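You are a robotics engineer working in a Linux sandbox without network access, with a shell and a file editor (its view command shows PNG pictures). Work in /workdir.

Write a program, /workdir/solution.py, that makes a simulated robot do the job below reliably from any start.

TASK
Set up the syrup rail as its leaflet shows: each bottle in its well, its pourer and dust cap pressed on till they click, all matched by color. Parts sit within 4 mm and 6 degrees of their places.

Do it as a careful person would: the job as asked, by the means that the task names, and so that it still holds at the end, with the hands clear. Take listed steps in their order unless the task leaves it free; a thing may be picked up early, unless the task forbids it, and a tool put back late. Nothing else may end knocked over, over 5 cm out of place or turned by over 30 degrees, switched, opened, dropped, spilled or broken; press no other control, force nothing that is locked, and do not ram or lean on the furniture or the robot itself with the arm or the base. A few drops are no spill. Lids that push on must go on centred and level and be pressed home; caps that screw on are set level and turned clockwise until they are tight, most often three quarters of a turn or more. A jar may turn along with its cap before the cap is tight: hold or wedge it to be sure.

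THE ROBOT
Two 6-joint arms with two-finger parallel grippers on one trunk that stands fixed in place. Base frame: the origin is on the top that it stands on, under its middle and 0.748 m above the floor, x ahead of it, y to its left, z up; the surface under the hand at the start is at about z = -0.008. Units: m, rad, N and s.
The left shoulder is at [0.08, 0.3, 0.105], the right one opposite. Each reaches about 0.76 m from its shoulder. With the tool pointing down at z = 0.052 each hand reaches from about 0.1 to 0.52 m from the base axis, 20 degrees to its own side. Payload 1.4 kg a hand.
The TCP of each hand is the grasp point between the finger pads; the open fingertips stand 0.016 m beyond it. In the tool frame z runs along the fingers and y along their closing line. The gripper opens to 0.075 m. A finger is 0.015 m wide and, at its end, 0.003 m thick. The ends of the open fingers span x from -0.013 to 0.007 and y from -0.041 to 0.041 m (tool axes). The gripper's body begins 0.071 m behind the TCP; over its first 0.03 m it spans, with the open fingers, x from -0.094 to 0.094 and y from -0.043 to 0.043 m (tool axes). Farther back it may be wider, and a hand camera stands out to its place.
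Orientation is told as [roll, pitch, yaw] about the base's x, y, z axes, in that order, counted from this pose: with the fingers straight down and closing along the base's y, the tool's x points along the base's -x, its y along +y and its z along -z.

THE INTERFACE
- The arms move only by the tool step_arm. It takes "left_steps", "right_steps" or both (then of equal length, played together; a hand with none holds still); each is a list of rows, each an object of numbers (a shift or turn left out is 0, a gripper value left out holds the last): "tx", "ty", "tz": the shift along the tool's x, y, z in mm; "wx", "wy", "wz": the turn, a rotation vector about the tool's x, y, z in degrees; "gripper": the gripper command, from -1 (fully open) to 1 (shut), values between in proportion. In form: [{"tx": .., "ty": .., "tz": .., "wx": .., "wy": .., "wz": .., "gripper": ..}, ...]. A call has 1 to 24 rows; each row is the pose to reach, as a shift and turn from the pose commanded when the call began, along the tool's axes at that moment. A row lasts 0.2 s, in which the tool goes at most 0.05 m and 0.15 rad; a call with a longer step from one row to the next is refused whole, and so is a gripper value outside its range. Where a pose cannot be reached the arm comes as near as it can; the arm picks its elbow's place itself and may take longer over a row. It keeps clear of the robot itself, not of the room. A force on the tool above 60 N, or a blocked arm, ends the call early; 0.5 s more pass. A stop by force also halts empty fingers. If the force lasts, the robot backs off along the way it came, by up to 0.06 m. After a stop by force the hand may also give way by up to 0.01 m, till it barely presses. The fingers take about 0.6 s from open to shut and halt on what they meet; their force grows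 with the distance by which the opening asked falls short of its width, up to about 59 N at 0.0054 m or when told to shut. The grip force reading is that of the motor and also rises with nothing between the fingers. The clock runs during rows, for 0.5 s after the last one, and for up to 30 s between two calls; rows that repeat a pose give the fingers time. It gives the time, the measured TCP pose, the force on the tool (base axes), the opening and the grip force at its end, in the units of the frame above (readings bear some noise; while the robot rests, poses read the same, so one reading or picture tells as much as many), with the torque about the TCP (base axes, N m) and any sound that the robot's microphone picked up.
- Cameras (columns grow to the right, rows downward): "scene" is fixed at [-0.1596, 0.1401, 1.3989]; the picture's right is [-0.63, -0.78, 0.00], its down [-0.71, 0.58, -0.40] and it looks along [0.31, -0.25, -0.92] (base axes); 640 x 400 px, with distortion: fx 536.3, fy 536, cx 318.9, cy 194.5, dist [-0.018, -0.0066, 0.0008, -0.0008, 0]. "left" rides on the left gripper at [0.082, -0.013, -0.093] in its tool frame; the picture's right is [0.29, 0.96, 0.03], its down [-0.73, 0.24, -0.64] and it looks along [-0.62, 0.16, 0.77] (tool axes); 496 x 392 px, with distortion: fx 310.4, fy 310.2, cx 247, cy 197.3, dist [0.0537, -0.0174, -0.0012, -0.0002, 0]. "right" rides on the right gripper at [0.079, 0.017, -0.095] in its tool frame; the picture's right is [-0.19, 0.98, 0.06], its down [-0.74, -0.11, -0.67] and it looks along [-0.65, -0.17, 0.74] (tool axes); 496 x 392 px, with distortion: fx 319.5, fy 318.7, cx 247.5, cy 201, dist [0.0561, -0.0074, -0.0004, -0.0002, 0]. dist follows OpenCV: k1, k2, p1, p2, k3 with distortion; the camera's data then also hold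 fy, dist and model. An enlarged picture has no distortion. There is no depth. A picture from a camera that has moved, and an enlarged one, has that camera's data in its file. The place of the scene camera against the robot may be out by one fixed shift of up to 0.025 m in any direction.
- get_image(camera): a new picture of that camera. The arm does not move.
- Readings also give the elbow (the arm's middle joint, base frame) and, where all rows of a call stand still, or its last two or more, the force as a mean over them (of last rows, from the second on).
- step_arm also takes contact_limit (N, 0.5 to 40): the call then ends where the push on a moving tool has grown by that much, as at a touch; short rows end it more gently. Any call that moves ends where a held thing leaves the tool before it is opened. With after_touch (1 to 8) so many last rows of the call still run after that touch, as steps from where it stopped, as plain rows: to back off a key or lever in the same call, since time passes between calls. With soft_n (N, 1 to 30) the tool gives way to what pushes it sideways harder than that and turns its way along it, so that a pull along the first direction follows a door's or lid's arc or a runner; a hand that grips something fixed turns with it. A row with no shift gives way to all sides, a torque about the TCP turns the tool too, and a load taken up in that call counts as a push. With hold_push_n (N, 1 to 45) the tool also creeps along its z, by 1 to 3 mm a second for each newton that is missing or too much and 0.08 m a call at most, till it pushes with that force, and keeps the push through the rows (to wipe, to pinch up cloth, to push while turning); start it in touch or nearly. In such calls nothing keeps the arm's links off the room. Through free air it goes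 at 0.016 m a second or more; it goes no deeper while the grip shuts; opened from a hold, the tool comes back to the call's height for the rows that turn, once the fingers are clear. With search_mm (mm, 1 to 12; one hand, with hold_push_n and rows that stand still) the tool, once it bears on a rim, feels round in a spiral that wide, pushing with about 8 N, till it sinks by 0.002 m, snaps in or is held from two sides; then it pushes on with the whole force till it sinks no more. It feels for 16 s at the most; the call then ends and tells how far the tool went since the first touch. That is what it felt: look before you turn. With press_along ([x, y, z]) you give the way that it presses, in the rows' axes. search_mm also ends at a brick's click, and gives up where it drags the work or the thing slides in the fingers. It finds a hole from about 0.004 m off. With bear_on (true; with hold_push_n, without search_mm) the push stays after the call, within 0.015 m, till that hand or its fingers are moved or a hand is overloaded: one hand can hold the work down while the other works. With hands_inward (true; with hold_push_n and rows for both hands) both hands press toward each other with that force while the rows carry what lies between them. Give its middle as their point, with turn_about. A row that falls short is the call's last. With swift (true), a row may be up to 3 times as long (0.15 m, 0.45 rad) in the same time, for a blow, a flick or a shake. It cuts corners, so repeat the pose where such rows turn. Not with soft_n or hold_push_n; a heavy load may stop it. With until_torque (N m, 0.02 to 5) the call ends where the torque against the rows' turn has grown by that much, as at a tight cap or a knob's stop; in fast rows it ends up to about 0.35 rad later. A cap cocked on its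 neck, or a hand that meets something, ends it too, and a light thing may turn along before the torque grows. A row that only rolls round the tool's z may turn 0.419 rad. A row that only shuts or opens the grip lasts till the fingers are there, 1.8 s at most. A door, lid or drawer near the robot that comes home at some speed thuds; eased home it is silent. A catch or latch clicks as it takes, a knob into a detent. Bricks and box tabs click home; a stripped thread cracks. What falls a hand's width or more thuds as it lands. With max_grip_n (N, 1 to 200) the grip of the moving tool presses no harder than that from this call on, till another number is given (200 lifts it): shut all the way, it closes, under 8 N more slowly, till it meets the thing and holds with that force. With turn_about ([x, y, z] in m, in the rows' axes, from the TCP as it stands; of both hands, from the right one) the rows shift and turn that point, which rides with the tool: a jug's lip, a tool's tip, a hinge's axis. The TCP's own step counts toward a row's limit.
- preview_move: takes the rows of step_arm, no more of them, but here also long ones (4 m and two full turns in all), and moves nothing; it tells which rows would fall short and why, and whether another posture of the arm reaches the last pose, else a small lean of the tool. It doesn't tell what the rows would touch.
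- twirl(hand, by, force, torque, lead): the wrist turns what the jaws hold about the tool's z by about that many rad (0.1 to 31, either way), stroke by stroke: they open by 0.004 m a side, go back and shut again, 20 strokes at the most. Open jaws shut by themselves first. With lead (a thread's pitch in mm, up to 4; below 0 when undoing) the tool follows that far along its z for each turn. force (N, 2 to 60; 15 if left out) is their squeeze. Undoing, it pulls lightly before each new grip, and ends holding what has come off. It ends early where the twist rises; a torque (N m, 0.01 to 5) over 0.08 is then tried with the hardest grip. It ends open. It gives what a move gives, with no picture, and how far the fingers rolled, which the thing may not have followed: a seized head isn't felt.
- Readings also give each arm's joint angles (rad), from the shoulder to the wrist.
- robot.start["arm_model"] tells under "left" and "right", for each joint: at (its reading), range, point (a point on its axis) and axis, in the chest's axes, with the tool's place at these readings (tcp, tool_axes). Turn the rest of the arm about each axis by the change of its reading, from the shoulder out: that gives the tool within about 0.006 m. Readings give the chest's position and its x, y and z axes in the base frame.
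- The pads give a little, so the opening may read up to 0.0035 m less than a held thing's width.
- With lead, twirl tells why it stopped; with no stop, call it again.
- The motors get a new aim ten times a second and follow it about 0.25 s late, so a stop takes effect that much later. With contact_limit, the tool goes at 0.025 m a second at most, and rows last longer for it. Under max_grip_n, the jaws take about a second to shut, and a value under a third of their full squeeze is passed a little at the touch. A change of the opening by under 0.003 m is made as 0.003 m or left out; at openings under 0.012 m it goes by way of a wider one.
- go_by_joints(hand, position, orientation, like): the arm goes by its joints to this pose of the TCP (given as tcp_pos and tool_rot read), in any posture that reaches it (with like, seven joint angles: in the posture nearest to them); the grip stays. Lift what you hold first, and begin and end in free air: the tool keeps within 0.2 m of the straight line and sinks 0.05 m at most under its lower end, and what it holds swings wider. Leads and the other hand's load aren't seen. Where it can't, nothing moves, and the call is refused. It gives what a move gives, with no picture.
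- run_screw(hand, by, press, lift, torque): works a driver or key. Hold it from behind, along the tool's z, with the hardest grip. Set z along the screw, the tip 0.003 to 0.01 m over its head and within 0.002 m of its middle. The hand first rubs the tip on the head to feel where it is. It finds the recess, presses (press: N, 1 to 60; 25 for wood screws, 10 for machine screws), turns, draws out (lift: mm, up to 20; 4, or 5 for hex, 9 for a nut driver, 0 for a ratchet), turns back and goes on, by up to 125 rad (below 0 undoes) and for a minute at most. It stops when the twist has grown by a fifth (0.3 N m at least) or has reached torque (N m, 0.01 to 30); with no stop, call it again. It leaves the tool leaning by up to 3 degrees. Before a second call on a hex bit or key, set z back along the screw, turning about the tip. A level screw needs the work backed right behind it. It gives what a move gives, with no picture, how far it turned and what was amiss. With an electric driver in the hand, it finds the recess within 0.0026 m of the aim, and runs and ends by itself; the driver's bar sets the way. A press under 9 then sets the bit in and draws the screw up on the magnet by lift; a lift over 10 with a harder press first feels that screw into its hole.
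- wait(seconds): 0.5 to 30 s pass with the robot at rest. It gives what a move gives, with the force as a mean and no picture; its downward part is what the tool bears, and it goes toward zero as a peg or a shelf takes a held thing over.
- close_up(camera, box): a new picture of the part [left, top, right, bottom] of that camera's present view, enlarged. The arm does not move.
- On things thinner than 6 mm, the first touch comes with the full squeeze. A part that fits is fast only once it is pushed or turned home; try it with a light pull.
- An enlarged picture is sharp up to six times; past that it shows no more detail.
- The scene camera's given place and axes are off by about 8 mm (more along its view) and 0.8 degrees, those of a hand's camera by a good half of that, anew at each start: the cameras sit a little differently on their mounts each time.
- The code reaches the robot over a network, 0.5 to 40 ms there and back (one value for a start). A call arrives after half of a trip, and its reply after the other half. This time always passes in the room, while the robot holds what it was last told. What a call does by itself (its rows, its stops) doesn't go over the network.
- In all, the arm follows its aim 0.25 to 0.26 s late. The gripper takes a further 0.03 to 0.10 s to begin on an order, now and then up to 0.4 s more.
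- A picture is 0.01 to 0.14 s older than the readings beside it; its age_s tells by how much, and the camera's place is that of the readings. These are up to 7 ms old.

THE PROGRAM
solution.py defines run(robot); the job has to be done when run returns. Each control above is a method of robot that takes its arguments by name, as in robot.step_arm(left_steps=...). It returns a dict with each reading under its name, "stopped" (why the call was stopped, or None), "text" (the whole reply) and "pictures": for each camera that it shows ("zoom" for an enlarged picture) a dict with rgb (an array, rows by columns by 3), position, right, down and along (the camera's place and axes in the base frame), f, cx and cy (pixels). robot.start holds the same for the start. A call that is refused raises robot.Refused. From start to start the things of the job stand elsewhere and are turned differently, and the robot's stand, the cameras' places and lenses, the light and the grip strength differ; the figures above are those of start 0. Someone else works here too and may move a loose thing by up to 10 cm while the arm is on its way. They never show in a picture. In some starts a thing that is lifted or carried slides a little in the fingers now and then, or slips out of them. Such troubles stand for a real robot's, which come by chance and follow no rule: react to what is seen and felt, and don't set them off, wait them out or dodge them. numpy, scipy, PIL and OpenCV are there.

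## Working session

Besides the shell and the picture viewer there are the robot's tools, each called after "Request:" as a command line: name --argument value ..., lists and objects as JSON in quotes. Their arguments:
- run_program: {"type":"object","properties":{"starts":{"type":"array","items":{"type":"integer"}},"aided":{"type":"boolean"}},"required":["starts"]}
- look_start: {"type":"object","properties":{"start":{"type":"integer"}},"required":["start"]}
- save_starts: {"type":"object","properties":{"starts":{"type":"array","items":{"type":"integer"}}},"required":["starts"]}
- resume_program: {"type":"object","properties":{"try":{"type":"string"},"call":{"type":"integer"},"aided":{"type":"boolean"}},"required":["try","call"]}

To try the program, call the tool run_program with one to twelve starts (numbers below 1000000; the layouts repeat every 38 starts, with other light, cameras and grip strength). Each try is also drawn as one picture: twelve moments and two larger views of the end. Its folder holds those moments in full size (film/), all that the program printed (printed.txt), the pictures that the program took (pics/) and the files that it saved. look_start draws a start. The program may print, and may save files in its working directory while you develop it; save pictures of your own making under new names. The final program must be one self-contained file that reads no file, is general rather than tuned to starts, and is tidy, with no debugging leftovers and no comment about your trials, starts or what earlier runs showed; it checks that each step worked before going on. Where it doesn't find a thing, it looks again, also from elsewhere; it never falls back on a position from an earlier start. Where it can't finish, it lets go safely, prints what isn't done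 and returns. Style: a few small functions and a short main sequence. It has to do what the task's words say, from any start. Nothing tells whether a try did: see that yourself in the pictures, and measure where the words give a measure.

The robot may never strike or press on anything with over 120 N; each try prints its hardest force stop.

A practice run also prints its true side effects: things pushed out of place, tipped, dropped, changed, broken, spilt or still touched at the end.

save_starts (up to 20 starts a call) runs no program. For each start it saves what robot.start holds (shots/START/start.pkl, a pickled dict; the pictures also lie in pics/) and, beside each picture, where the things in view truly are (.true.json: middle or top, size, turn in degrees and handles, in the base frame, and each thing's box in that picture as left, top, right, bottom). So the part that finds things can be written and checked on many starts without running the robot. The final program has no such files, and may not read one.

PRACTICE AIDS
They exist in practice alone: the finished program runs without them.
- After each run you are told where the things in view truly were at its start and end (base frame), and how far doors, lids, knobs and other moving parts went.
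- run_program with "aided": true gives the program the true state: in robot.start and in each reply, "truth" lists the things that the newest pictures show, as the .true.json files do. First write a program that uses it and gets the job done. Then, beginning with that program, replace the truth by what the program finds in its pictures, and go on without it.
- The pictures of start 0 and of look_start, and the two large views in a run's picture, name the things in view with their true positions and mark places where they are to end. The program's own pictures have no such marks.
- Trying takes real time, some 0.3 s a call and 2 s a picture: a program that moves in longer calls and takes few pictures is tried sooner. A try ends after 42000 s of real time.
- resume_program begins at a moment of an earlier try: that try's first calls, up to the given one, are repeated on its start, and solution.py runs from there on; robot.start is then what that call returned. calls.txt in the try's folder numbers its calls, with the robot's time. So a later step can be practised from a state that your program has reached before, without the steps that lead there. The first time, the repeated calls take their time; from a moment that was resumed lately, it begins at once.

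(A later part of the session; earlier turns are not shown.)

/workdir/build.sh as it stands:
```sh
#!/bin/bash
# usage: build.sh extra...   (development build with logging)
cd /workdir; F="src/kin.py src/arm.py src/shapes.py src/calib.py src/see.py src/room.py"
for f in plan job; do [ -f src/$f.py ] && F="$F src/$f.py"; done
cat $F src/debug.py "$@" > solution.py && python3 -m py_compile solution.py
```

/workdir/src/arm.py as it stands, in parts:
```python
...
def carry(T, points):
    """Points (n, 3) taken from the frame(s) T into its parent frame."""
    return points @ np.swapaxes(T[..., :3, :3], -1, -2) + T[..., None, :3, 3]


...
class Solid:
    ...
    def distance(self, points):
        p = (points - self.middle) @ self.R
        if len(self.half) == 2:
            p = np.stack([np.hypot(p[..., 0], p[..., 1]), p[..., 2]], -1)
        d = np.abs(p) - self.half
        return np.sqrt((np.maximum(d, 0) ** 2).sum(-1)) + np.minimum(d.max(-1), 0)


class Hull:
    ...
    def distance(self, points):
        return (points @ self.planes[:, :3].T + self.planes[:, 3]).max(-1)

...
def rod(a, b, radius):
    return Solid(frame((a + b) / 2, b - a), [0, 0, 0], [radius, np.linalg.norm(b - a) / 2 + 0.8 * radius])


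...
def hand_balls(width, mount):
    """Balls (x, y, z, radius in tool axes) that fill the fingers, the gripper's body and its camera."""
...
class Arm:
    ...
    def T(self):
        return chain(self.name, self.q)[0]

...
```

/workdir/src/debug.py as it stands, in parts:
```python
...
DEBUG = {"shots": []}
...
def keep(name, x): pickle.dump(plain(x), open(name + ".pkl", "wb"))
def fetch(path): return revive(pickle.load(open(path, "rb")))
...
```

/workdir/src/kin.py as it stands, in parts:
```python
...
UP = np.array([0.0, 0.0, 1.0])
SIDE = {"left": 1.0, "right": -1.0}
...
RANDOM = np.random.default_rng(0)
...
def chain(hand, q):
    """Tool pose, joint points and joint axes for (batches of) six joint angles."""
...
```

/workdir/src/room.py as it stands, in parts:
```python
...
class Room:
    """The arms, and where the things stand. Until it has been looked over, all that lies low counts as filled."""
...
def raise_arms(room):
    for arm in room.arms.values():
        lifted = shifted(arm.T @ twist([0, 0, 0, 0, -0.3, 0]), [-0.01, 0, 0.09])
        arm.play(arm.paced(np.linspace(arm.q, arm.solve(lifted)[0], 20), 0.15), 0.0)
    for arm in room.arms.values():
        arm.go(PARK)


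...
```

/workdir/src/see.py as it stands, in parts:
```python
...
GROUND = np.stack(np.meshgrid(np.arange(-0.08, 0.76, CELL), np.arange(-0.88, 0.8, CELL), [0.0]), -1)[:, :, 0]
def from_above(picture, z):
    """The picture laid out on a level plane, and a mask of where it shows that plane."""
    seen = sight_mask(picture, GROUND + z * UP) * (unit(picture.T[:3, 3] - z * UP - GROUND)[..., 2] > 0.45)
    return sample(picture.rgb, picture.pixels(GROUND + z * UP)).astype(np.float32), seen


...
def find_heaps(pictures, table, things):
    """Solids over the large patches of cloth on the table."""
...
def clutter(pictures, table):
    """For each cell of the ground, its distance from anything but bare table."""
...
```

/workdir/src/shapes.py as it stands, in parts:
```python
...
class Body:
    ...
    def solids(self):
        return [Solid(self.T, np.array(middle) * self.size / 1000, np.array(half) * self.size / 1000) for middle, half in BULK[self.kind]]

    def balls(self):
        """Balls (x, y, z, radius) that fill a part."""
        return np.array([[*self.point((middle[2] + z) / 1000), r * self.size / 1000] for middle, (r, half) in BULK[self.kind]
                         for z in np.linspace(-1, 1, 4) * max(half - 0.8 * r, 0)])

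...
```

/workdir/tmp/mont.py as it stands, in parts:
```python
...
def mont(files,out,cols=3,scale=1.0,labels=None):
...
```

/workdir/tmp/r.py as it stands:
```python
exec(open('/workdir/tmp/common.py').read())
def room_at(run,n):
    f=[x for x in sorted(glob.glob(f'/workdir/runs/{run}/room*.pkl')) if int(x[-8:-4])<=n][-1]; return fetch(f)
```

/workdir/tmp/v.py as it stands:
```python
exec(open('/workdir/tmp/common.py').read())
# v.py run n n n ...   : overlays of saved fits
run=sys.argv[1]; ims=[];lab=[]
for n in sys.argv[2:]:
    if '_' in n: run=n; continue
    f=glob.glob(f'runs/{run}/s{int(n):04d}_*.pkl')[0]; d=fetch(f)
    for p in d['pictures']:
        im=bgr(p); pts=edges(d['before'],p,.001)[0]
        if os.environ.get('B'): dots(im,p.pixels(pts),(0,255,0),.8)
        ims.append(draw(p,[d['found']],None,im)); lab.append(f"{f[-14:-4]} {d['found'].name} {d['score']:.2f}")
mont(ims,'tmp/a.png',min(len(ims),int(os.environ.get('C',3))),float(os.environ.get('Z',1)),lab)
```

```bash
cd /workdir; cat > tmp/sum.py <<'E'
import sys,glob,re,collections
# one line per try: moves and troubles
for d in sorted(glob.glob(f'/workdir/runs/{sys.argv[1]}*')):
    L=[l.strip() for l in open(d+'/printed.txt') if l.strip()]; out=[]; last=''; pecks=0; force=''
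    for l in L:
        w=l.split()
        if m:=re.search(r'\[(\d+)\] (\w+) ',l): last=m.group(1)
        if ' MOVE ' in l: out.append(f"|{last}:{w[3][0]}{w[4][0]}{w[5][0].upper()}{float(w[7]):.0f}/{w[9]}"+('' if 'seat' in l else '>')); pecks=0
        elif 'TROUBLE' in l: out.append('!'+last+' '+' '.join(w[2:])[-34:]+'! ')
        elif ' above ' in l:
            pecks+=1
            if pecks>1: out.append('p')
        elif ' pressed ' in l and force: out.append(f' {force}{float(w[2]):.0f}'); force=''
        elif 'heard' in l:
            if 'snap' in l or 'click' in l: force='*'
            else: out.append(' '+w[-1].upper())
        elif ' found ' in l: out.append(f' S{len(w)-2}')
        elif ' END ' in l: out.append(f' END {w[3]} {w[0]}s')
        elif 'Error' in l or 'Refused' in l: out.append(' '+l[:80])
    print(d.split('/')[-1],''.join(out))
E
python3 tmp/sum.py 022; grep -h TEXT runs/022*/printed.txt | cut -c8- | sed 's/[-0-9.]\+/N/g' | sort | uniq -c | sort -rn | head -20
```

```text
022_start11  S12|199:gbL0/50|255:rbL1/30|315:ybL3/55|373:bbL1/50>|404:bbR2/70|462:gpR11/90>|491:gpR0/55 *11!547 the red pourer is not where it was!  S7|623:ypR2/70 *11|680:bpR3/80 *17|744:rpR22/-90>!775 the red pourer is not where it was!  S5|854:rpL6/70!863 the fingers missed the red pourer!  END 7 1232s
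022_start13  S12|202:gbL0/35|262:rbL0/50ppp|350:ybL0/35|408:bbL0/35!417  blue bottle is not under the hand! |428:bbL0/35!441 e does not sit well in the fingers! |460:bbL0/35!469  blue bottle is not under the hand!  END 3 634s
022_start19  S12|187:gbL1/15|249:rbL2/85>!260 anded pose is now the measured one! !282  yellow bottle is not where it was!  S11|355:bbL0/50!362  blue bottle is not under the hand! |372:rbL2/90>|400:rbL2/60|453:ybL1/15|512:bbL1/15p|584:gpR10/65!595 r does not sit well in the fingers! |620:rpR2/85 *11|683:ypR2/85!691 ellow pourer is not under the hand! |702:bpR0/45!713 anded pose is now the measured one! |723:gpR16/-115>!730 he fingers missed the green pourer! |743:ypR2/85 *11 S6|867:bpR3/130>|899:bpR1/75!917 the rail is not where it was!  S6|1067:gpL15/130>!1079 anded pose is now the measured one!  END 6 1558s
022_start2  S12|182:gbL0/45|241:rbL1/15p|311:ybL1/15|369:bbL1/15p|439:gpR9/65!457 the rail is not where it was!  S8|542:rpR0/45!550 e red pourer is not under the hand! |561:ypR2/80 *14|618:bpR0/45!630 r does not sit well in the fingers! |650:gpR10/90 *14|716:rpR0/45 *14|777:bpR0/45!789 r does not sit well in the fingers! |808:bpR0/45ppppppp *11|932:gcR2/80!952 the rail is not where it was!  S3 S4|1103:rcR6/-100>|1135:rcR5/-90>|1165:rcR2/75!1189 p does not sit well in the fingers! |1211:ycL13/95!1220 e yellow cap is not under the hand! |1232:bcR3/95ppp *14|1332:gcR6/-100>|1360:gcR2/70!1379 the rail is not where it was! !1379 camera finds no place to look from! !1379 camera finds no place to look from!  S3|1531:gcR2/70!1549 the rail is not where it was!  END 9 2182s
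022_start20  S12|195:gbR0/55|254:rbR0/55|308:ybR4/-65|371:bbR1/55!426 e green pourer is not where it was!  S8|498:rpR0/45!506 e red pourer is not under the hand! !516  yellow pourer is not where it was!  S8|591:bpR4/-90>|623:bpR3/85 *14!681 e green pourer is not where it was!  S7|754:rpR0/45!763 e red pourer is not under the hand! |773:ypLinf/-120!773 he yellow pourer cannot be reached! |782:gpR10/95>|810:gpR1/55 THUD THUD!821 anded pose is now the measured one!  END 5 1142s
022_start30  S12|182:gbR0/55|238:rbR0/65|297:ybR3/65!306 e fingers missed the yellow bottle! |320:bbR0/55!333 e does not sit well in the fingers! |352:ybR4/100>|382:ybR2/70|442:bbR0/55!504 e green pourer is not where it was! !504 camera finds no place to look from! !504 camera finds no place to look from! !504 camera finds no place to look from!  S8!585 e green pourer is not where it was! !585 camera finds no place to look from! !585 camera finds no place to look from! !585 camera finds no place to look from!  S7 S8!728 e green pourer is not where it was!  END 4 1065s
022_start4  S12|186:gbR0/55!198 e does not sit well in the fingers! |219:rbL0/-30!226 e red bottle is not under the hand! |237:ybL1/35|296:bbL2/50|365:gbL0/55|422:rbL1/25|480:gpR2/95 *20|540:rpLinf/-120!540 the red pourer cannot be reached! |549:ypR2/-60>!560 r does not sit well in the fingers! |576:bpR9/65!587 r does not sit well in the fingers! |605:rpLinf/-120!605 the red pourer cannot be reached! |614:ypR2/-65>|645:ypR1/65|718:bpR8/70 *14!779 the red pourer is not where it was!  END 7 1081s
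022_start7  S12|183:gbL0/35|239:rbL0/35|295:ybL1/60!305 eft arm was stopped: it fell short! |317:bbLinf/-120!317 the blue bottle cannot be reached! |325:ybL1/60!335 eft arm was stopped: it fell short! |348:bbLinf/-120!348 the blue bottle cannot be reached! |356:ybL1/60!367 eft arm was stopped: it fell short!  END 2 500s
    339   TEXT head pan, tilt: [N, N]
     13   TEXT heard: snap
     10   TEXT left hand out of reach, approached as far as the arm can: row N (row N: the arm would meet the robot's body; short by N m and N rad)
      2   TEXT stopped in row N (right hand): the held thing left the tool; the commanded pose is now the measured one
      2   TEXT stopped in row N (left hand): the held thing left the tool; the commanded pose is now the measured one
      1   TEXT right hand out of reach, approached as far as the arm can: row N (row N: the arm can't take that pose from this posture; short by N m and N rad)
      1   TEXT left hand out of reach, approached as far as the arm can: row N (row N: joint N at its end (N is at the shoulder); short by N m and N rad)
      1   TEXT heard: thud
```

```bash
cd /workdir && C=4 Z=.75 python3 tmp/v.py 022_start13 417 441 022_start19 362 595 691 022_start2 550 630 1189 1220 022_start30 333 022_start4 198 226 2>&1 | tail -3; grep -h -B3 -e 'not sit well' runs/022_start{2,19,13,30,4}/printed.txt | grep held | cut -c1-90
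```

```text
  869 [630] held blue pourer 0.18 moved [ 3.  -2.5 -1.9] 6.8° err [11.1 13.2 -4.3]
 1082 [789] held blue pourer 0.20 moved [ 0.1  1.  -0.7] 1.1° err [ 7.2 15.4 -3.2]
 1656 [1189] held red cap 0.19 moved [-0.1 -1.5  0.3] 2.3° err [-2.3  9.   0.2]
  842 [595] held green pourer 0.08 moved [-0.9  0.8 -2.6] 8.3° err [ -9.3 -17.6  -3.3]
  457 [333] held blue bottle 0.18 moved [-0.2  0.1 -5.8] 1.1° err [ 8.3  3.3 -8.7]
  270 [198] held green bottle 0.16 moved [ 0.5  1.4 -5.7] 1.8° err [  0.4   4.4 -13.1]
  776 [560] held yellow pourer 0.14 moved [ 4.3 -0.3 -5.4] 1.4° err [36.4  8.9 -3.1]
  812 [587] held blue pourer 0.10 moved [ 3.6 -4.2 -5.3] 0.4° err [25.8  8.4 -6.2]
```

View /workdir/tmp/a.png

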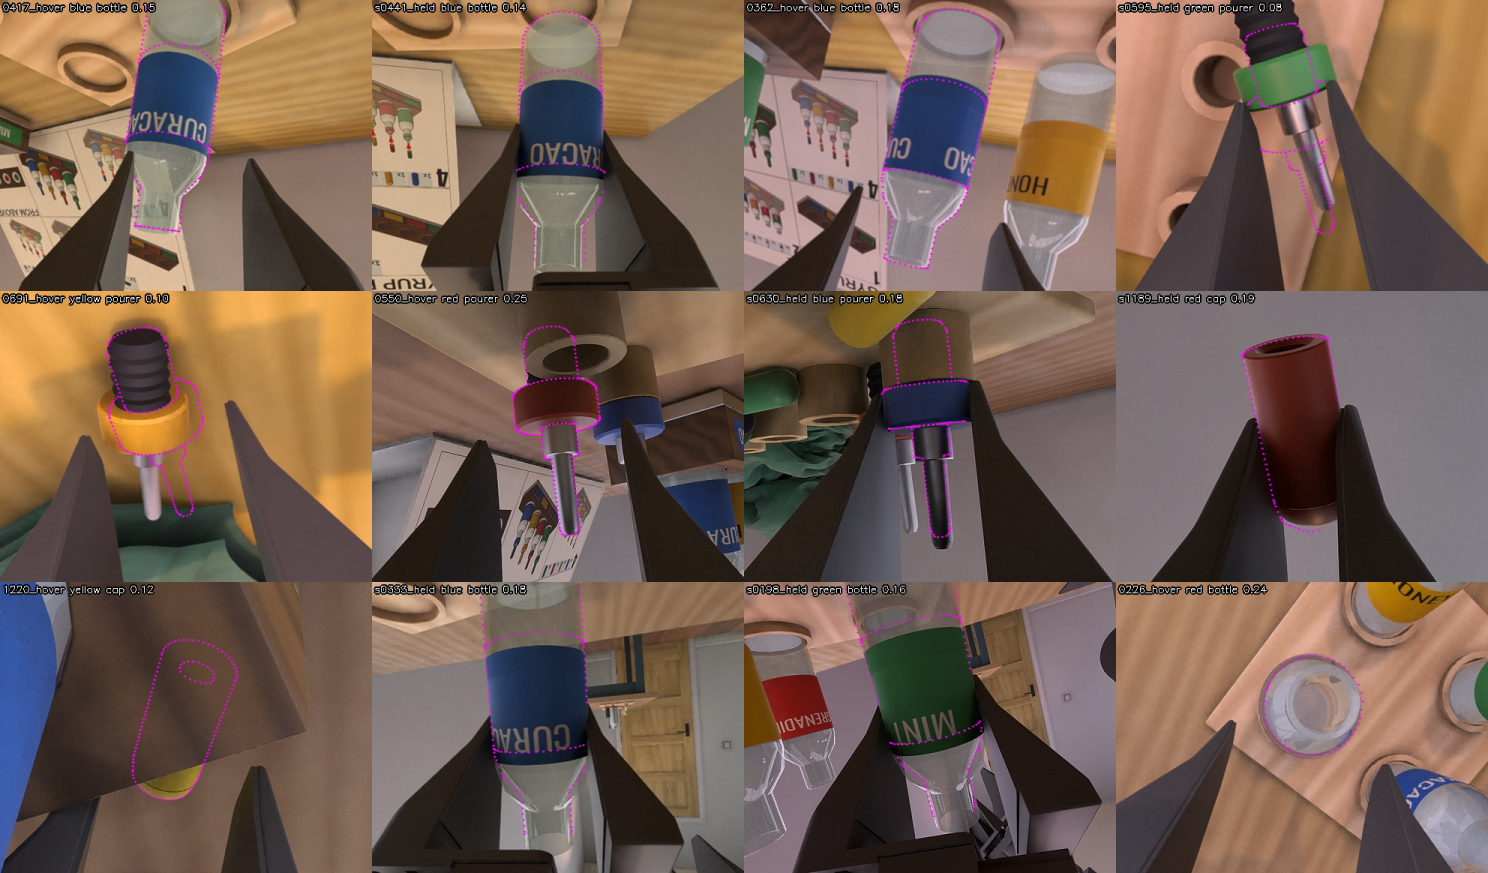

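```bash
cd /workdir && grep -h -B2 -e 'not where' runs/022_start{11,19,2,20,30,4}/printed.txt | grep -e inspect -e stack -e 'rail rail' | cut -c1-100; B=1 C=4 Z=.75 python3 tmp/v.py 022_start11 547 022_start20 426 516 022_start30 504 022_start4 779 022_start19 282
```

```text
  780 [547] inspect red pourer 0.00 moved [ 4.7 -7.1  8.2] 87.9° err [10.8 -0.2  5.9]
 1093 [775] inspect red pourer 0.04 moved [-66.5  27.9  34.4] 107.5° err [  8.2 -26.2  37.8]
  375 [272] inspect yellow bottle 0.00 moved [ 3.2 -3.8 -3.2] 66.4° err [-425.5 -233.8  -58.4]
  385 [282] inspect yellow bottle 0.00 moved [ 32.6 -42.  -34.7] 134.3° err [-358.5 -588.3  -87.6]
 1290 [917] stack blue bottle 0.20 moved [-1.  -0.9  0.3] 0.0° err [-9.1 -8.1  2.1]
  621 [457] stack green bottle 0.17 moved [-0.3 -0.6 -1.5] 0.0° err [-5.4 10.2  1.8]
 1303 [952] stack green bottle 0.20 moved [-1.3  1.7  4.3] 0.0° err [-6.4 10.4  3.7]
 1925 [1379] stack green bottle 0.16 moved [-2.4  2.4  3.8] 0.0° err [-6.5 10.4  2.1]
 2153 [1549] stack green bottle 0.03 moved [-7.1 -8.9  5.4] 0.0° err [-32.1  -2.6   3.7]
  584 [426] inspect green pourer 0.00 moved [-7.3  4.9  9. ] 91.5° err [-7.2  9.4  1. ]
  712 [516] inspect yellow pourer 0.00 moved [8.1 3.3 8.1] 85.9° err [9.9 7.7 0.5]
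  944 [681] inspect green pourer 0.00 moved [-7.2  5.   8.9] 90.8° err [-9.8  9.1  2.2]
  704 [504] inspect green pourer 0.04 moved [ 21.9 -73.3   1.1] 107.7° err [ 40.2 -70.1  -7.6]
  835 [585] inspect green pourer 0.04 moved [-4.  -2.3 14.5] 20.5° err [16.8  1.9  2.4]
 1052 [728] inspect green pourer 0.04 moved [  9.6 -20.5  22.2] 101.0° err [ 30.1 -17.5   7.5]
 1081 [779] inspect red pourer 0.00 moved [ 4.1 -7.8  8.8] 89.7° err [19.7  0.1  4.9]
```

View /workdir/tmp/a.png

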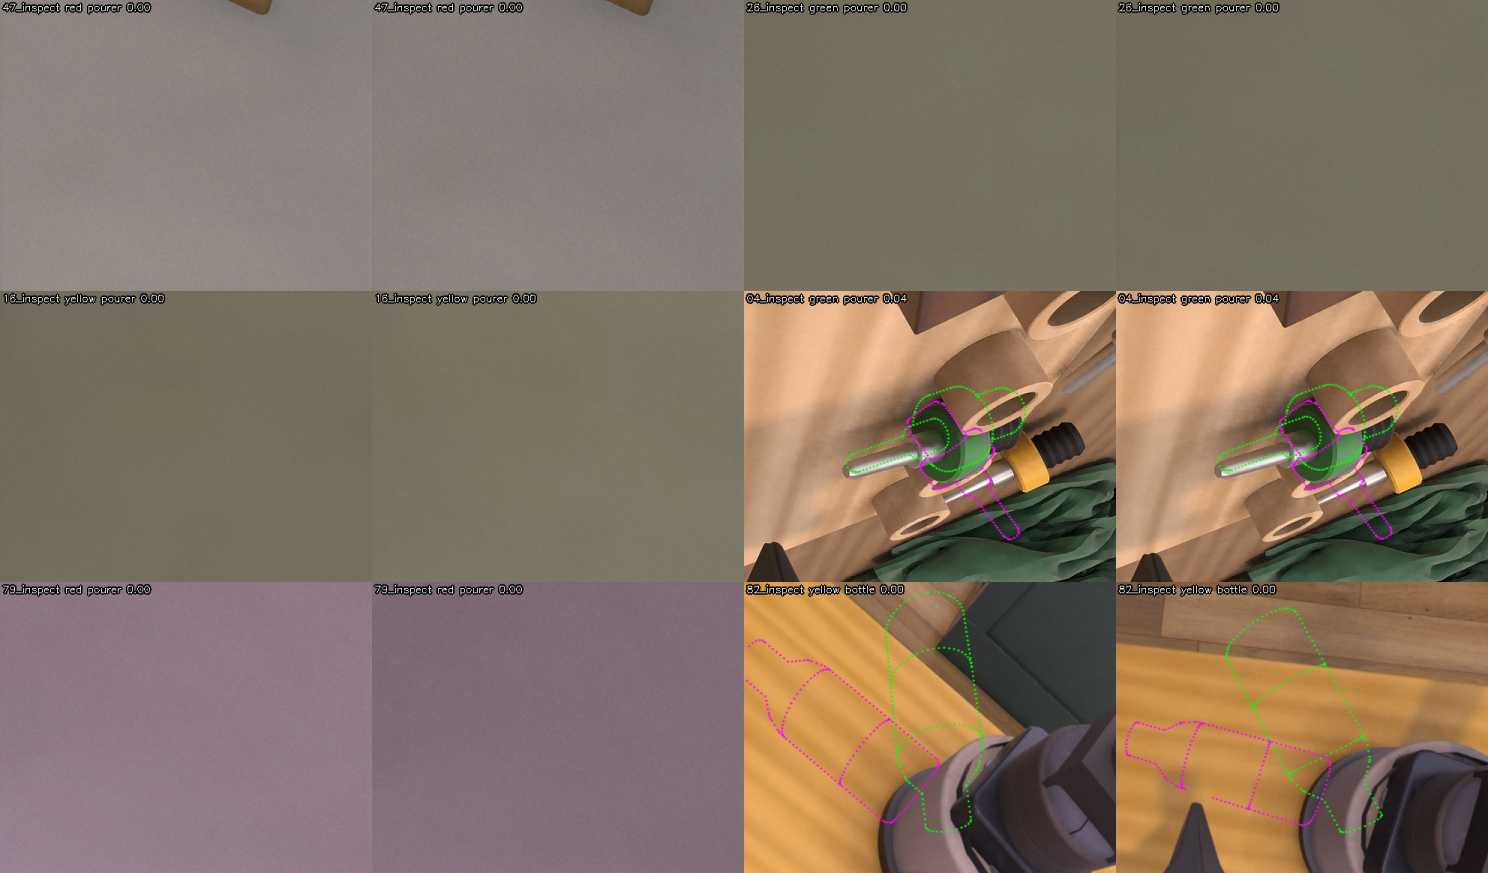

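```bash
cd /workdir && cat > tmp/map.py <<'E'
exec(open('/workdir/tmp/r.py').read())
def sweep_at(run,n): return fetch([x for x in sorted(glob.glob(f'/workdir/runs/{run}/sweep*.pkl')) if int(x[-8:-4])<=n][-1])
ims=[];lab=[]
for a in sys.argv[1:]:
    run,n=a.split(':'); r=room_at(run,int(n)); pics=sweep_at(run,int(n))
    if os.environ.get('N'):
        r.heaps=find_heaps(pics,r.table,[t for t in r.things.values() if t.colour=='green']); r.bare=clutter(pics,r.table)
    V=[from_above(p,r.table+.01) for p in pics]
    im=(sum(v*s[...,None] for v,s in V)/(sum(s for _,s in V)[...,None]+1e-3))[...,::-1].astype(np.uint8).copy()
    def out(m,c): cv2.drawContours(im,cv2.findContours(m.astype(np.uint8),cv2.RETR_LIST,1)[0],-1,c,1)
    for h in r.heaps+[r.leaflet]:
        for z in (.02,.13): out(h.distance(GROUND+(r.table+z)*UP)<0,(0,0,255))
    for t in r.things.values():
        for s in t.solids(): out(s.distance(GROUND+s.middle[2]*UP)<0,(255,0,255))
    out(r.bare>.05,(255,255,0))
    ims.append(np.ascontiguousarray(im.transpose(1,0,2)[::-1,::-1])); lab.append(a)
mont(ims,'tmp/a.png',min(2,len(ims)),float(os.environ.get('Z',.85)),lab)
E
python3 tmp/map.py 022_start11:250 022_start20:250 022_start30:250 022_start4:250 022_start19:250 022_start7:250
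```

```text
(no output)
```

View /workdir/tmp/a.png

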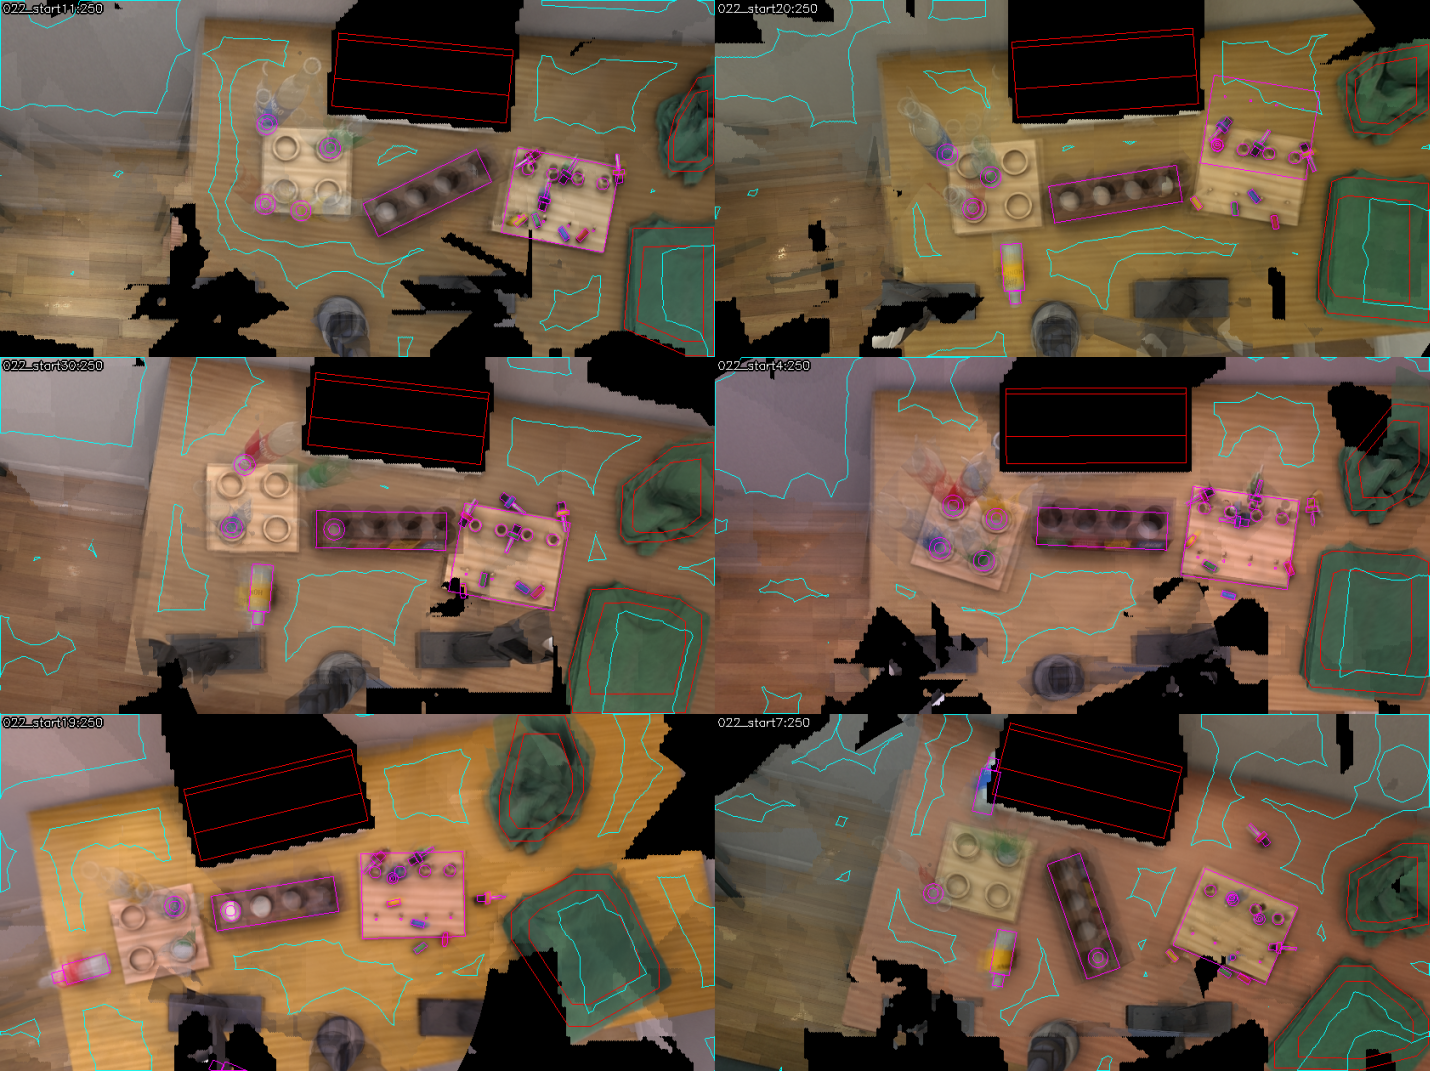

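```bash
cd /workdir && grep -B2 'out of reach' runs/022*/printed.txt | grep -v 'head pan' | sed 's/runs.022_//; s/.printed.txt//; s/hand out of reach, approached as far as the arm can//' | cut -c1-150 | grep -e TEXT -e '\[[0-9]*\]' | cut -c1-135; grep -A8 -m2 STOP runs/022_start7/printed.txt | cut -c1-120
```

```text
start11- 1218 [861] hover red pourer 0.42 moved [ 0.2  0.4 -0.2] 0.6° err [3.3 1.  1.1]
start11- 1220 [863] hover red pourer 0.49 moved [ 0.1 -0.1  0.4] 0.9° err [3.3 0.9 1.5]
start11: 1220    TEXT left : row 1 (row 1: the arm would meet the robot's body; short by 0.011 m and 0.052 rad)
start11: 1223    TEXT left : row 9 (row 9: joint 4 at its end (1 is at the shoulder); short by 0.007 m and 0.0 rad)
start13-  355 [270] hover red bottle 0.53 moved [ 0.1 -0.2 -0.2] 0.1° err [-19.6   0.9   2.3]
start13:  355    TEXT left : row 3 (row 3: the arm would meet the robot's body; short by 0.003 m and 0.0 rad)
start2- 1082 [789] held blue pourer 0.20 moved [ 0.1  1.  -0.7] 1.1° err [ 7.2 15.4 -3.2]
start2: 1095    TEXT right : row 1 (row 1: the arm can't take that pose from this posture; short by 0.0 m and 0.07 rad)
start7-  397 [295] MOVE yellow bottle left cost 1.0 tilt 60 (0.076, 0.017) lying -> seat
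start7-  411 [303] hover yellow bottle 0.59 moved [ 0.   0.1 -1.2] 0.3° err [-12.1  -3.5   4. ]
start7:  411    TEXT left : row 6 (row 6: the arm would meet the robot's body; short by 0.005 m and 0.0 rad)
start7-  413 [305] hover yellow bottle 0.61 moved [-1.6 -1.6  2.4] 0.2° err [-13.7  -5.1   6.5]
start7:  413    TEXT left : row 5 (row 5: the arm would meet the robot's body; short by 0.005 m and 0.0 rad)
start7-  436 [325] MOVE yellow bottle left cost 1.0 tilt 60 (0.076, 0.017) lying -> seat
start7-  449 [333] hover yellow bottle 0.59 moved [-0.2  0.5 -0.5] 0.5° err [-12.3  -3.2   4.3]
start7:  449    TEXT left : row 5 (row 5: the arm would meet the robot's body; short by 0.005 m and 0.017 rad)
start7-  451 [335] hover yellow bottle 0.58 moved [-0.8 -1.7  1.5] 0.1° err [-13.1  -4.9   5.8]
start7:  451    TEXT left : row 4 (row 4: the arm would meet the robot's body; short by 0.011 m and 0.035 rad)
start7-  476 [356] inspect yellow bottle 0.58 moved [-0.5 -0.2 -0.2] 0.2° err [-12.6  -4.    4.7]
start7-  476 [356] MOVE yellow bottle left cost 1.0 tilt 60 (0.076, 0.017) lying -> seat
start7:  488    TEXT left : row 3 (row 3: the arm would meet the robot's body; short by 0.007 m and 0.035 rad)
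start7:  489    TEXT left : row 1 (row 1: the arm would meet the robot's body; short by 0.011 m and 0.105 rad)
start7-  491 [365] hover yellow bottle 0.60 moved [ 0.   1.3 -0.9] 0.1° err [-12.5  -2.7   3.8]
start7:  491    TEXT left : row 3 (row 3: the arm would meet the robot's body; short by 0.006 m and 0.017 rad)
start7-  492 [367] hover yellow bottle 0.59 moved [-1.4 -2.1  2.1] 0.2° err [-13.9  -4.8   5.9]
start7:  492    TEXT left : row 4 (row 4: the arm would meet the robot's body; short by 0.003 m and 0.0 rad)
  414 STOP it fell short [ 1.688 -0.405  2.578  0.92   2.108 -1.705] [[ 1.665 -0.38   2.609  0.863  2.134 -1.733]
 [ 1.658 -0.378  2.616  0.849  2.135 -1.742]
 [ 1.643 -0.373  2.631  0.82   2.137 -1.759]
 [ 1.628 -0.368  2.646  0.791  2.139 -1.776]
 [ 1.613 -0.362  2.661  0.761  2.141 -1.793]
 [ 1.599 -0.356  2.676  0.731  2.142 -1.811]
 [ 1.584 -0.348  2.69   0.7    2.144 -1.828]
 [ 1.569 -0.34   2.704  0.668  2.145 -1.845]
 [ 1.554 -0.331  2.718  0.636  2.146 -1.862]
--
  452 STOP it fell short [ 1.667 -0.373  2.584  0.918  2.128 -1.761] [[ 1.649 -0.38   2.64   0.833  2.149 -1.763]
 [ 1.643 -0.379  2.649  0.818  2.15  -1.77 ]
 [ 1.63  -0.375  2.665  0.787  2.15  -1.783]
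 [ 1.616 -0.371  2.682  0.755  2.108 -1.796]
 [ 1.603 -0.367  2.698  0.723  2.107 -1.809]
 [ 1.59  -0.361  2.714  0.691  2.107 -1.823]
 [ 1.576 -0.355  2.729  0.658  2.106 -1.836]
 [ 1.563 -0.348  2.745  0.624  2.105 -1.849]
 [ 1.549 -0.34   2.76   0.59   2.104 -1.863]
```

```bash
cd /workdir && cat > src/exp10.py <<'E'

def run(robot):
    room=DEBUG['room']=Room(robot)
    raise_arms(room); out=[]
    room.surveyed=True; room.leaflet=rod(np.array([2,2,2.]),np.array([2,2,3.]),.01)
    for arm in room.arms.values():
        q=RANDOM.uniform([-1.8,-1.0,.6,-1.4,.4,-2],[2.2,1.8,3,1.5,2.7,2],(60000,6)); T,P,_=chain(arm.name,q)
        p=T[:,:3,3]; ok=(p[:,2]>.0)&(p[:,2]<.3)&(T[:,2,2]<0.1)&(p[:,0]>-.02)
        post=np.minimum(np.hypot(p[:,0],p[:,1]),np.hypot(P[:,4,0],P[:,4,1]))<.1
        base=np.linalg.norm((p-P[:,0])[:,:2],axis=1)<.1
        for g in np.r_[q[ok&post][:170],q[ok&base][:110]]:
            path=arm.command+(np.arange(1,25)[:,None]/24)**.5*(g-arm.command)
            steps=np.linalg.inv(chain(arm.name,arm.command)[0])@chain(arm.name,path)[0]
            numbers=np.c_[steps[:,:3,3]*1000,Rot.from_matrix(steps[:,:3,:3]).as_rotvec(degrees=True)]
            rows=[dict(zip(("tx","ty","tz","wx","wy","wz"),row)) for row in numbers.tolist()]
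            try: out.append((arm.name,path,robot.preview_move(**{arm.name+'_steps':rows})['text']))
            except robot.Refused as e: out.append((arm.name,path,'REF '+str(e)))
    keep('prev',out); keep('room0000',room)
    for o in out[:3]: print(o[2][:400])
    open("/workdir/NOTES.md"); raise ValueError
E
./build.sh src/exp10.py
```

```text
(no output)
```

Request:
run_program --starts '[7]' --aided true

```text
start 7: the program crashed; ended at 10 s after 566 calls; force stops 0; side effects: none; picture: runs/023_start7/film.png
truly, at the start (base frame, m): syrup rail middle [0.302, -0.06, 0.018], turned 20.0 degrees; mint bottle middle [0.448, 0.122, 0.071], turned -93.0 degrees; grenadine bottle middle [0.348, 0.294, 0.071], turned -166.0 degrees; honey bottle middle [0.199, 0.129, 0.018], turned -90.0 degrees; curacao bottle middle [0.606, 0.171, 0.019], turned 79.0 degrees; green pourer middle [0.303, -0.475, 0.037], turned 6.0 degrees; green dust cap middle [0.175, -0.395, 0.003], turned 166.0 degrees; red pourer middle [0.505, -0.471, 0.01], turned -44.0 degrees; red dust cap middle [0.162, -0.441, 0.003], turned 146.0 degrees; yellow pourer middle [0.236, -0.53, 0.018], turned 107.0 degrees; yellow dust cap middle [0.215, -0.273, 0.003], turned 134.0 degrees; blue pourer middle [0.35, -0.411, 0.038], turned -169.0 degrees; blue dust cap middle [0.211, -0.411, 0.02], turned 141.0 degrees; syrup bottle board middle [0.409, 0.181, 0.003], turned -102.0 degrees; pourer board middle [0.292, -0.419, 0.009], turned -112.0 degrees; folded green t-shirt middle [0.021, -0.7, 0.024]
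truly, at the end (base frame, m): syrup rail middle [0.302, -0.06, 0.018], turned 20.0 degrees; mint bottle middle [0.448, 0.122, 0.071], turned -93.0 degrees; grenadine bottle middle [0.348, 0.294, 0.071], turned -166.0 degrees; honey bottle middle [0.199, 0.129, 0.018], turned -90.0 degrees; curacao bottle middle [0.606, 0.171, 0.019], turned 79.0 degrees; green pourer middle [0.303, -0.475, 0.037], turned 6.0 degrees; green dust cap middle [0.175, -0.395, 0.003], turned 166.0 degrees; red pourer middle [0.505, -0.471, 0.01], turned -44.0 degrees; red dust cap middle [0.162, -0.441, 0.003], turned 146.0 degrees; yellow pourer middle [0.236, -0.53, 0.018], turned 107.0 degrees; yellow dust cap middle [0.215, -0.273, 0.003], turned 134.0 degrees; blue pourer middle [0.35, -0.411, 0.038], turned -169.0 degrees; blue dust cap middle [0.211, -0.411, 0.02], turned 141.0 degrees; pourer board middle [0.292, -0.419, 0.009], turned -112.0 degrees; syrup bottle board middle [0.409, 0.181, 0.003], turned -102.0 degrees; folded green t-shirt middle [0.021, -0.7, 0.024]
left hand would fall short: row 20, 21, 22, 23, 24 (row 20: the arm would meet the robot's body; short by 0.006 m and 0.017 rad; no clear posture reaches the last pose from here; it does with the tool turned by [0.401, 0.297, -0.175] rad about the base axes)
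every row is in reach
every row is in reach
Traceback (most recent call last):
  File "solution.py", line 1725, in run
    open("/workdir/NOTES.md"); raise ValueError
                               ^^^^^^^^^^^^^^^^
ValueError
```

```bash
cd /workdir && cat > tmp/k1.py <<'E'
exec(open('/workdir/tmp/r.py').read())
import re,collections
from scipy.optimize import least_squares
out=fetch('runs/023_start7/prev.pkl'); r=room_at('023_start7',0)
print(collections.Counter((re.search(r'\(row \d+: ([^;]*)',t) or [0,t[:20]])[1] for _,_,t in out))
def pts(a,q):
    T,P,axes=chain(a.name,q); balls=hand_balls(.075,a.mount); hand=carry(T,balls[:,:3])
    along=lambda i,j,u:P[:,i,None]+np.array(u)[:,None]*(P[:,j,None]-P[:,i,None])
    motor=P[:,4]+.06*SIDE[a.name]*axes[:,4]
    own=np.concatenate([P[:,:1]-.06*UP,along(1,2,[0,.2,.4,.6,.8,1]),along(2,3,[.3,.55])],1)
    ap=(np.linalg.norm(hand[:,:-3,None]-own[:,None],axis=-1)-balls[:-3,3,None]-.042)
    return np.concatenate([hand,along(2,3,[0,.25,.5,.75,1]),motor[:,None]],1),np.r_[balls[:,3],.05,.04,.035,.035,.04,.04],ap
post=rod(np.zeros(3),np.array([-.1,0,.6]),.05); A=[];B=[];OKp=[];OKo=[]
for h,path,t in out:
    m=re.search(r"\(row (\d+): the arm would meet",t); p,rad,ap=pts(r.arms[h],path); g=post.distance(p)-rad
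    if m:
        i=int(m[1])-1; k=g[i].argmin()
        if g[i].min()-.04<ap[i].min(): A.append([g[i].min(),g[i-1].min(),*p[i,k],(k-len(rad))/1000])
        else: j=np.unravel_index(ap[i].argmin(),ap[i].shape); B.append([ap[i].min(),ap[i-1].min(),*((p[i,j[0]]-[.06,.3*SIDE[h],0])*[1,SIDE[h],1]),j[1]/1000])
    elif 'every' in t: OKp.append(g.min()); OKo.append(ap.min())
A=np.array(A)*1000;B=np.array(B)*1000; pc=[0,5,25,50,75,95,100]
print(len(A),'post: first failing',np.percentile(A[:,0],pc),'ok min',np.percentile(OKp,pc[:3])*1000)
print(len(B),'own: first failing',np.percentile(B[:,0],pc),'ok min',np.percentile(OKo,pc[:3])*1000)
print(A[np.argsort(-A[:,0])[:14]].astype(int)); print(B[np.argsort(-B[:,0])[:10]].astype(int))
for lo in range(0,400,50): s=A[(A[:,4]>lo)&(A[:,4]<=lo+50)]; print(lo,len(s),np.percentile(s[:,0],[10,50,90,100]) if len(s) else '')
E
python3 tmp/k1.py
```

```text
Counter({"the arm would meet the robot's body": 384, 'every row is in reac': 146, 'joint 4 at its end (1 is at the shoulder)': 12, 'joint 6 at its end (1 is at the shoulder)': 12, 'the arm would meet the other arm': 6})
183 post: first failing [-78.29 -62.18 -41.54 -29.5   -9.6   34.31  73.49] ok min [-57.75 -38.52 -20.92]
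207 own: first failing [-24.85 -20.56 -10.82  -1.14   6.56  34.66  54.29] ok min [-13.96  27.18  76.42]
[[  73   87   98  -86  130  -14]
 [  67   71   36 -129  113  -14]
 [  64   79   90   82  130  -14]
 [  56   65   73   62  244  -22]
 [  54   60   50  -91  133  -27]
 [  50   60   30   76  318  -27]
 [  39   48   51   37  326  -21]
 [  35   54  101   18  149   -1]
 [  35   54  101   18  149   -1]
 [  34   51   99   -6  159   -2]
 [  34   46   47   63  156  -27]
 [  27   24  -28 -100  127  -14]
 [  25   35  101   24   76   -2]
 [  23   39   43  -44  181  -31]]
[[ 54  52 -37 154 145   3]
 [ 47  53  39 112  93   1]
 [ 44  49  13 115  95   1]
 [ 42  42 114  -9  66   1]
 [ 40  41 107  62 123   2]
 [ 40  48  47  97  89   1]
 [ 39  45  35  73  29   0]
 [ 39  40  15  58 -11   0]
 [ 37  46  37 103 104   1]
 [ 35  38  37  65  19   0]]
0 9 [-11.76  -5.85   4.56   8.17]
50 24 [-24.1  -13.56   0.94  25.01]
100 52 [-36.72 -24.1   35.13  73.49]
150 39 [-49.32 -38.3   -7.36  34.32]
200 26 [-62.53 -37.41  -0.17  56.82]
250 16 [-62.11 -48.48   5.    16.8 ]
300 9 [-71.37 -58.64  41.45  50.43]
350 4 [-47.26 -23.15  15.78  22.17]
```

```bash
cd /workdir && cat > tmp/k2.py <<'E'
exec(open('/workdir/tmp/k1.py').read().split('post=rod')[0].replace('print(coll','(coll'))
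F=[];K=[]
for h,path,t in out:
    m=re.search(r"\(row (\d+): ([^;]*)",t); n=int(m[1])-1 if m else 24
    p,rad,ap=pts(r.arms[h],path)
    K+=list(p[:n])
    if m and 'body' in m[2]: F.append((p[n],path[n],ap[n].min()))
K=np.array(K)
ims=[]
for z0,z1 in((-.02,.05),(.05,.1),(.1,.15),(.15,.2),(.2,.27),(.27,.4)):
    im=np.full((250,500,3),255,np.uint8); uv=lambda p:(int(250-p[1]*560),int(150-p[0]*560))
    for P in K:
        for p,ra in zip(P,rad):
            if z0<p[2]<z1: cv2.circle(im,uv(p),max(1,int(ra*560*.8)),(150,220,150),-1)
    for y in(-.3,0,.3): cv2.circle(im,uv([.06*(y!=0),y]),28,(0,0,0),1)
    ims.append(im)
mont(ims,'tmp/a.png',3,1)
post=rod(np.zeros(3),np.array([-.1,0,.6]),.05)
for p,q,ap in F:
    g=(post.distance(p)-rad).min()
    if min(g,ap)>.035: print(q,'%.0f %.0f'%(g*1000,ap*1000))
E
python3 tmp/k2.py
```

```text
[ 1.53 -0.81  2.16  0.94  1.58 -1.61] 50 141
[ 1.33 -0.43  1.93  1.06  1.03 -1.44] 39 136
[ 1.16 -0.2   2.    1.34  0.9  -1.49] 57 108
[1.43 0.09 2.24 1.26 1.74 0.77] 36 52
[-0.31  0.42  2.31  1.27  2.03  1.07] 244 39
[-0.89  0.03  2.38  1.13  2.03  1.01] 250 47
[-1.22  0.27  2.36  1.04  1.48  0.46] 312 41
[0.76 0.26 2.24 1.3  1.47 1.13] 65 52
[-1.06  0.54  2.29  1.13  1.58  0.47] 314 39
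[-0.93  0.09  2.36  1.17  1.58  0.54] 264 36
[1.43 0.09 2.24 1.26 1.74 0.77] 36 52
[-0.79 -0.12  2.34  1.21  1.79  0.72] 212 41
[-1.2  -0.07  2.29  1.26  1.51 -1.03] 225 38
[ 0.45  0.47  2.25  1.31  1.2  -1.03] 166 35
[-1.32  0.44  2.16  1.28  1.67 -0.69] 350 54
[ 0.77  0.3   2.42  0.98  1.24 -0.97] 109 43
[-1.19 -0.2   2.37  1.13  1.7   0.63] 189 45
[0.73 0.13 2.3  1.26 1.48 1.21] 73 44
```

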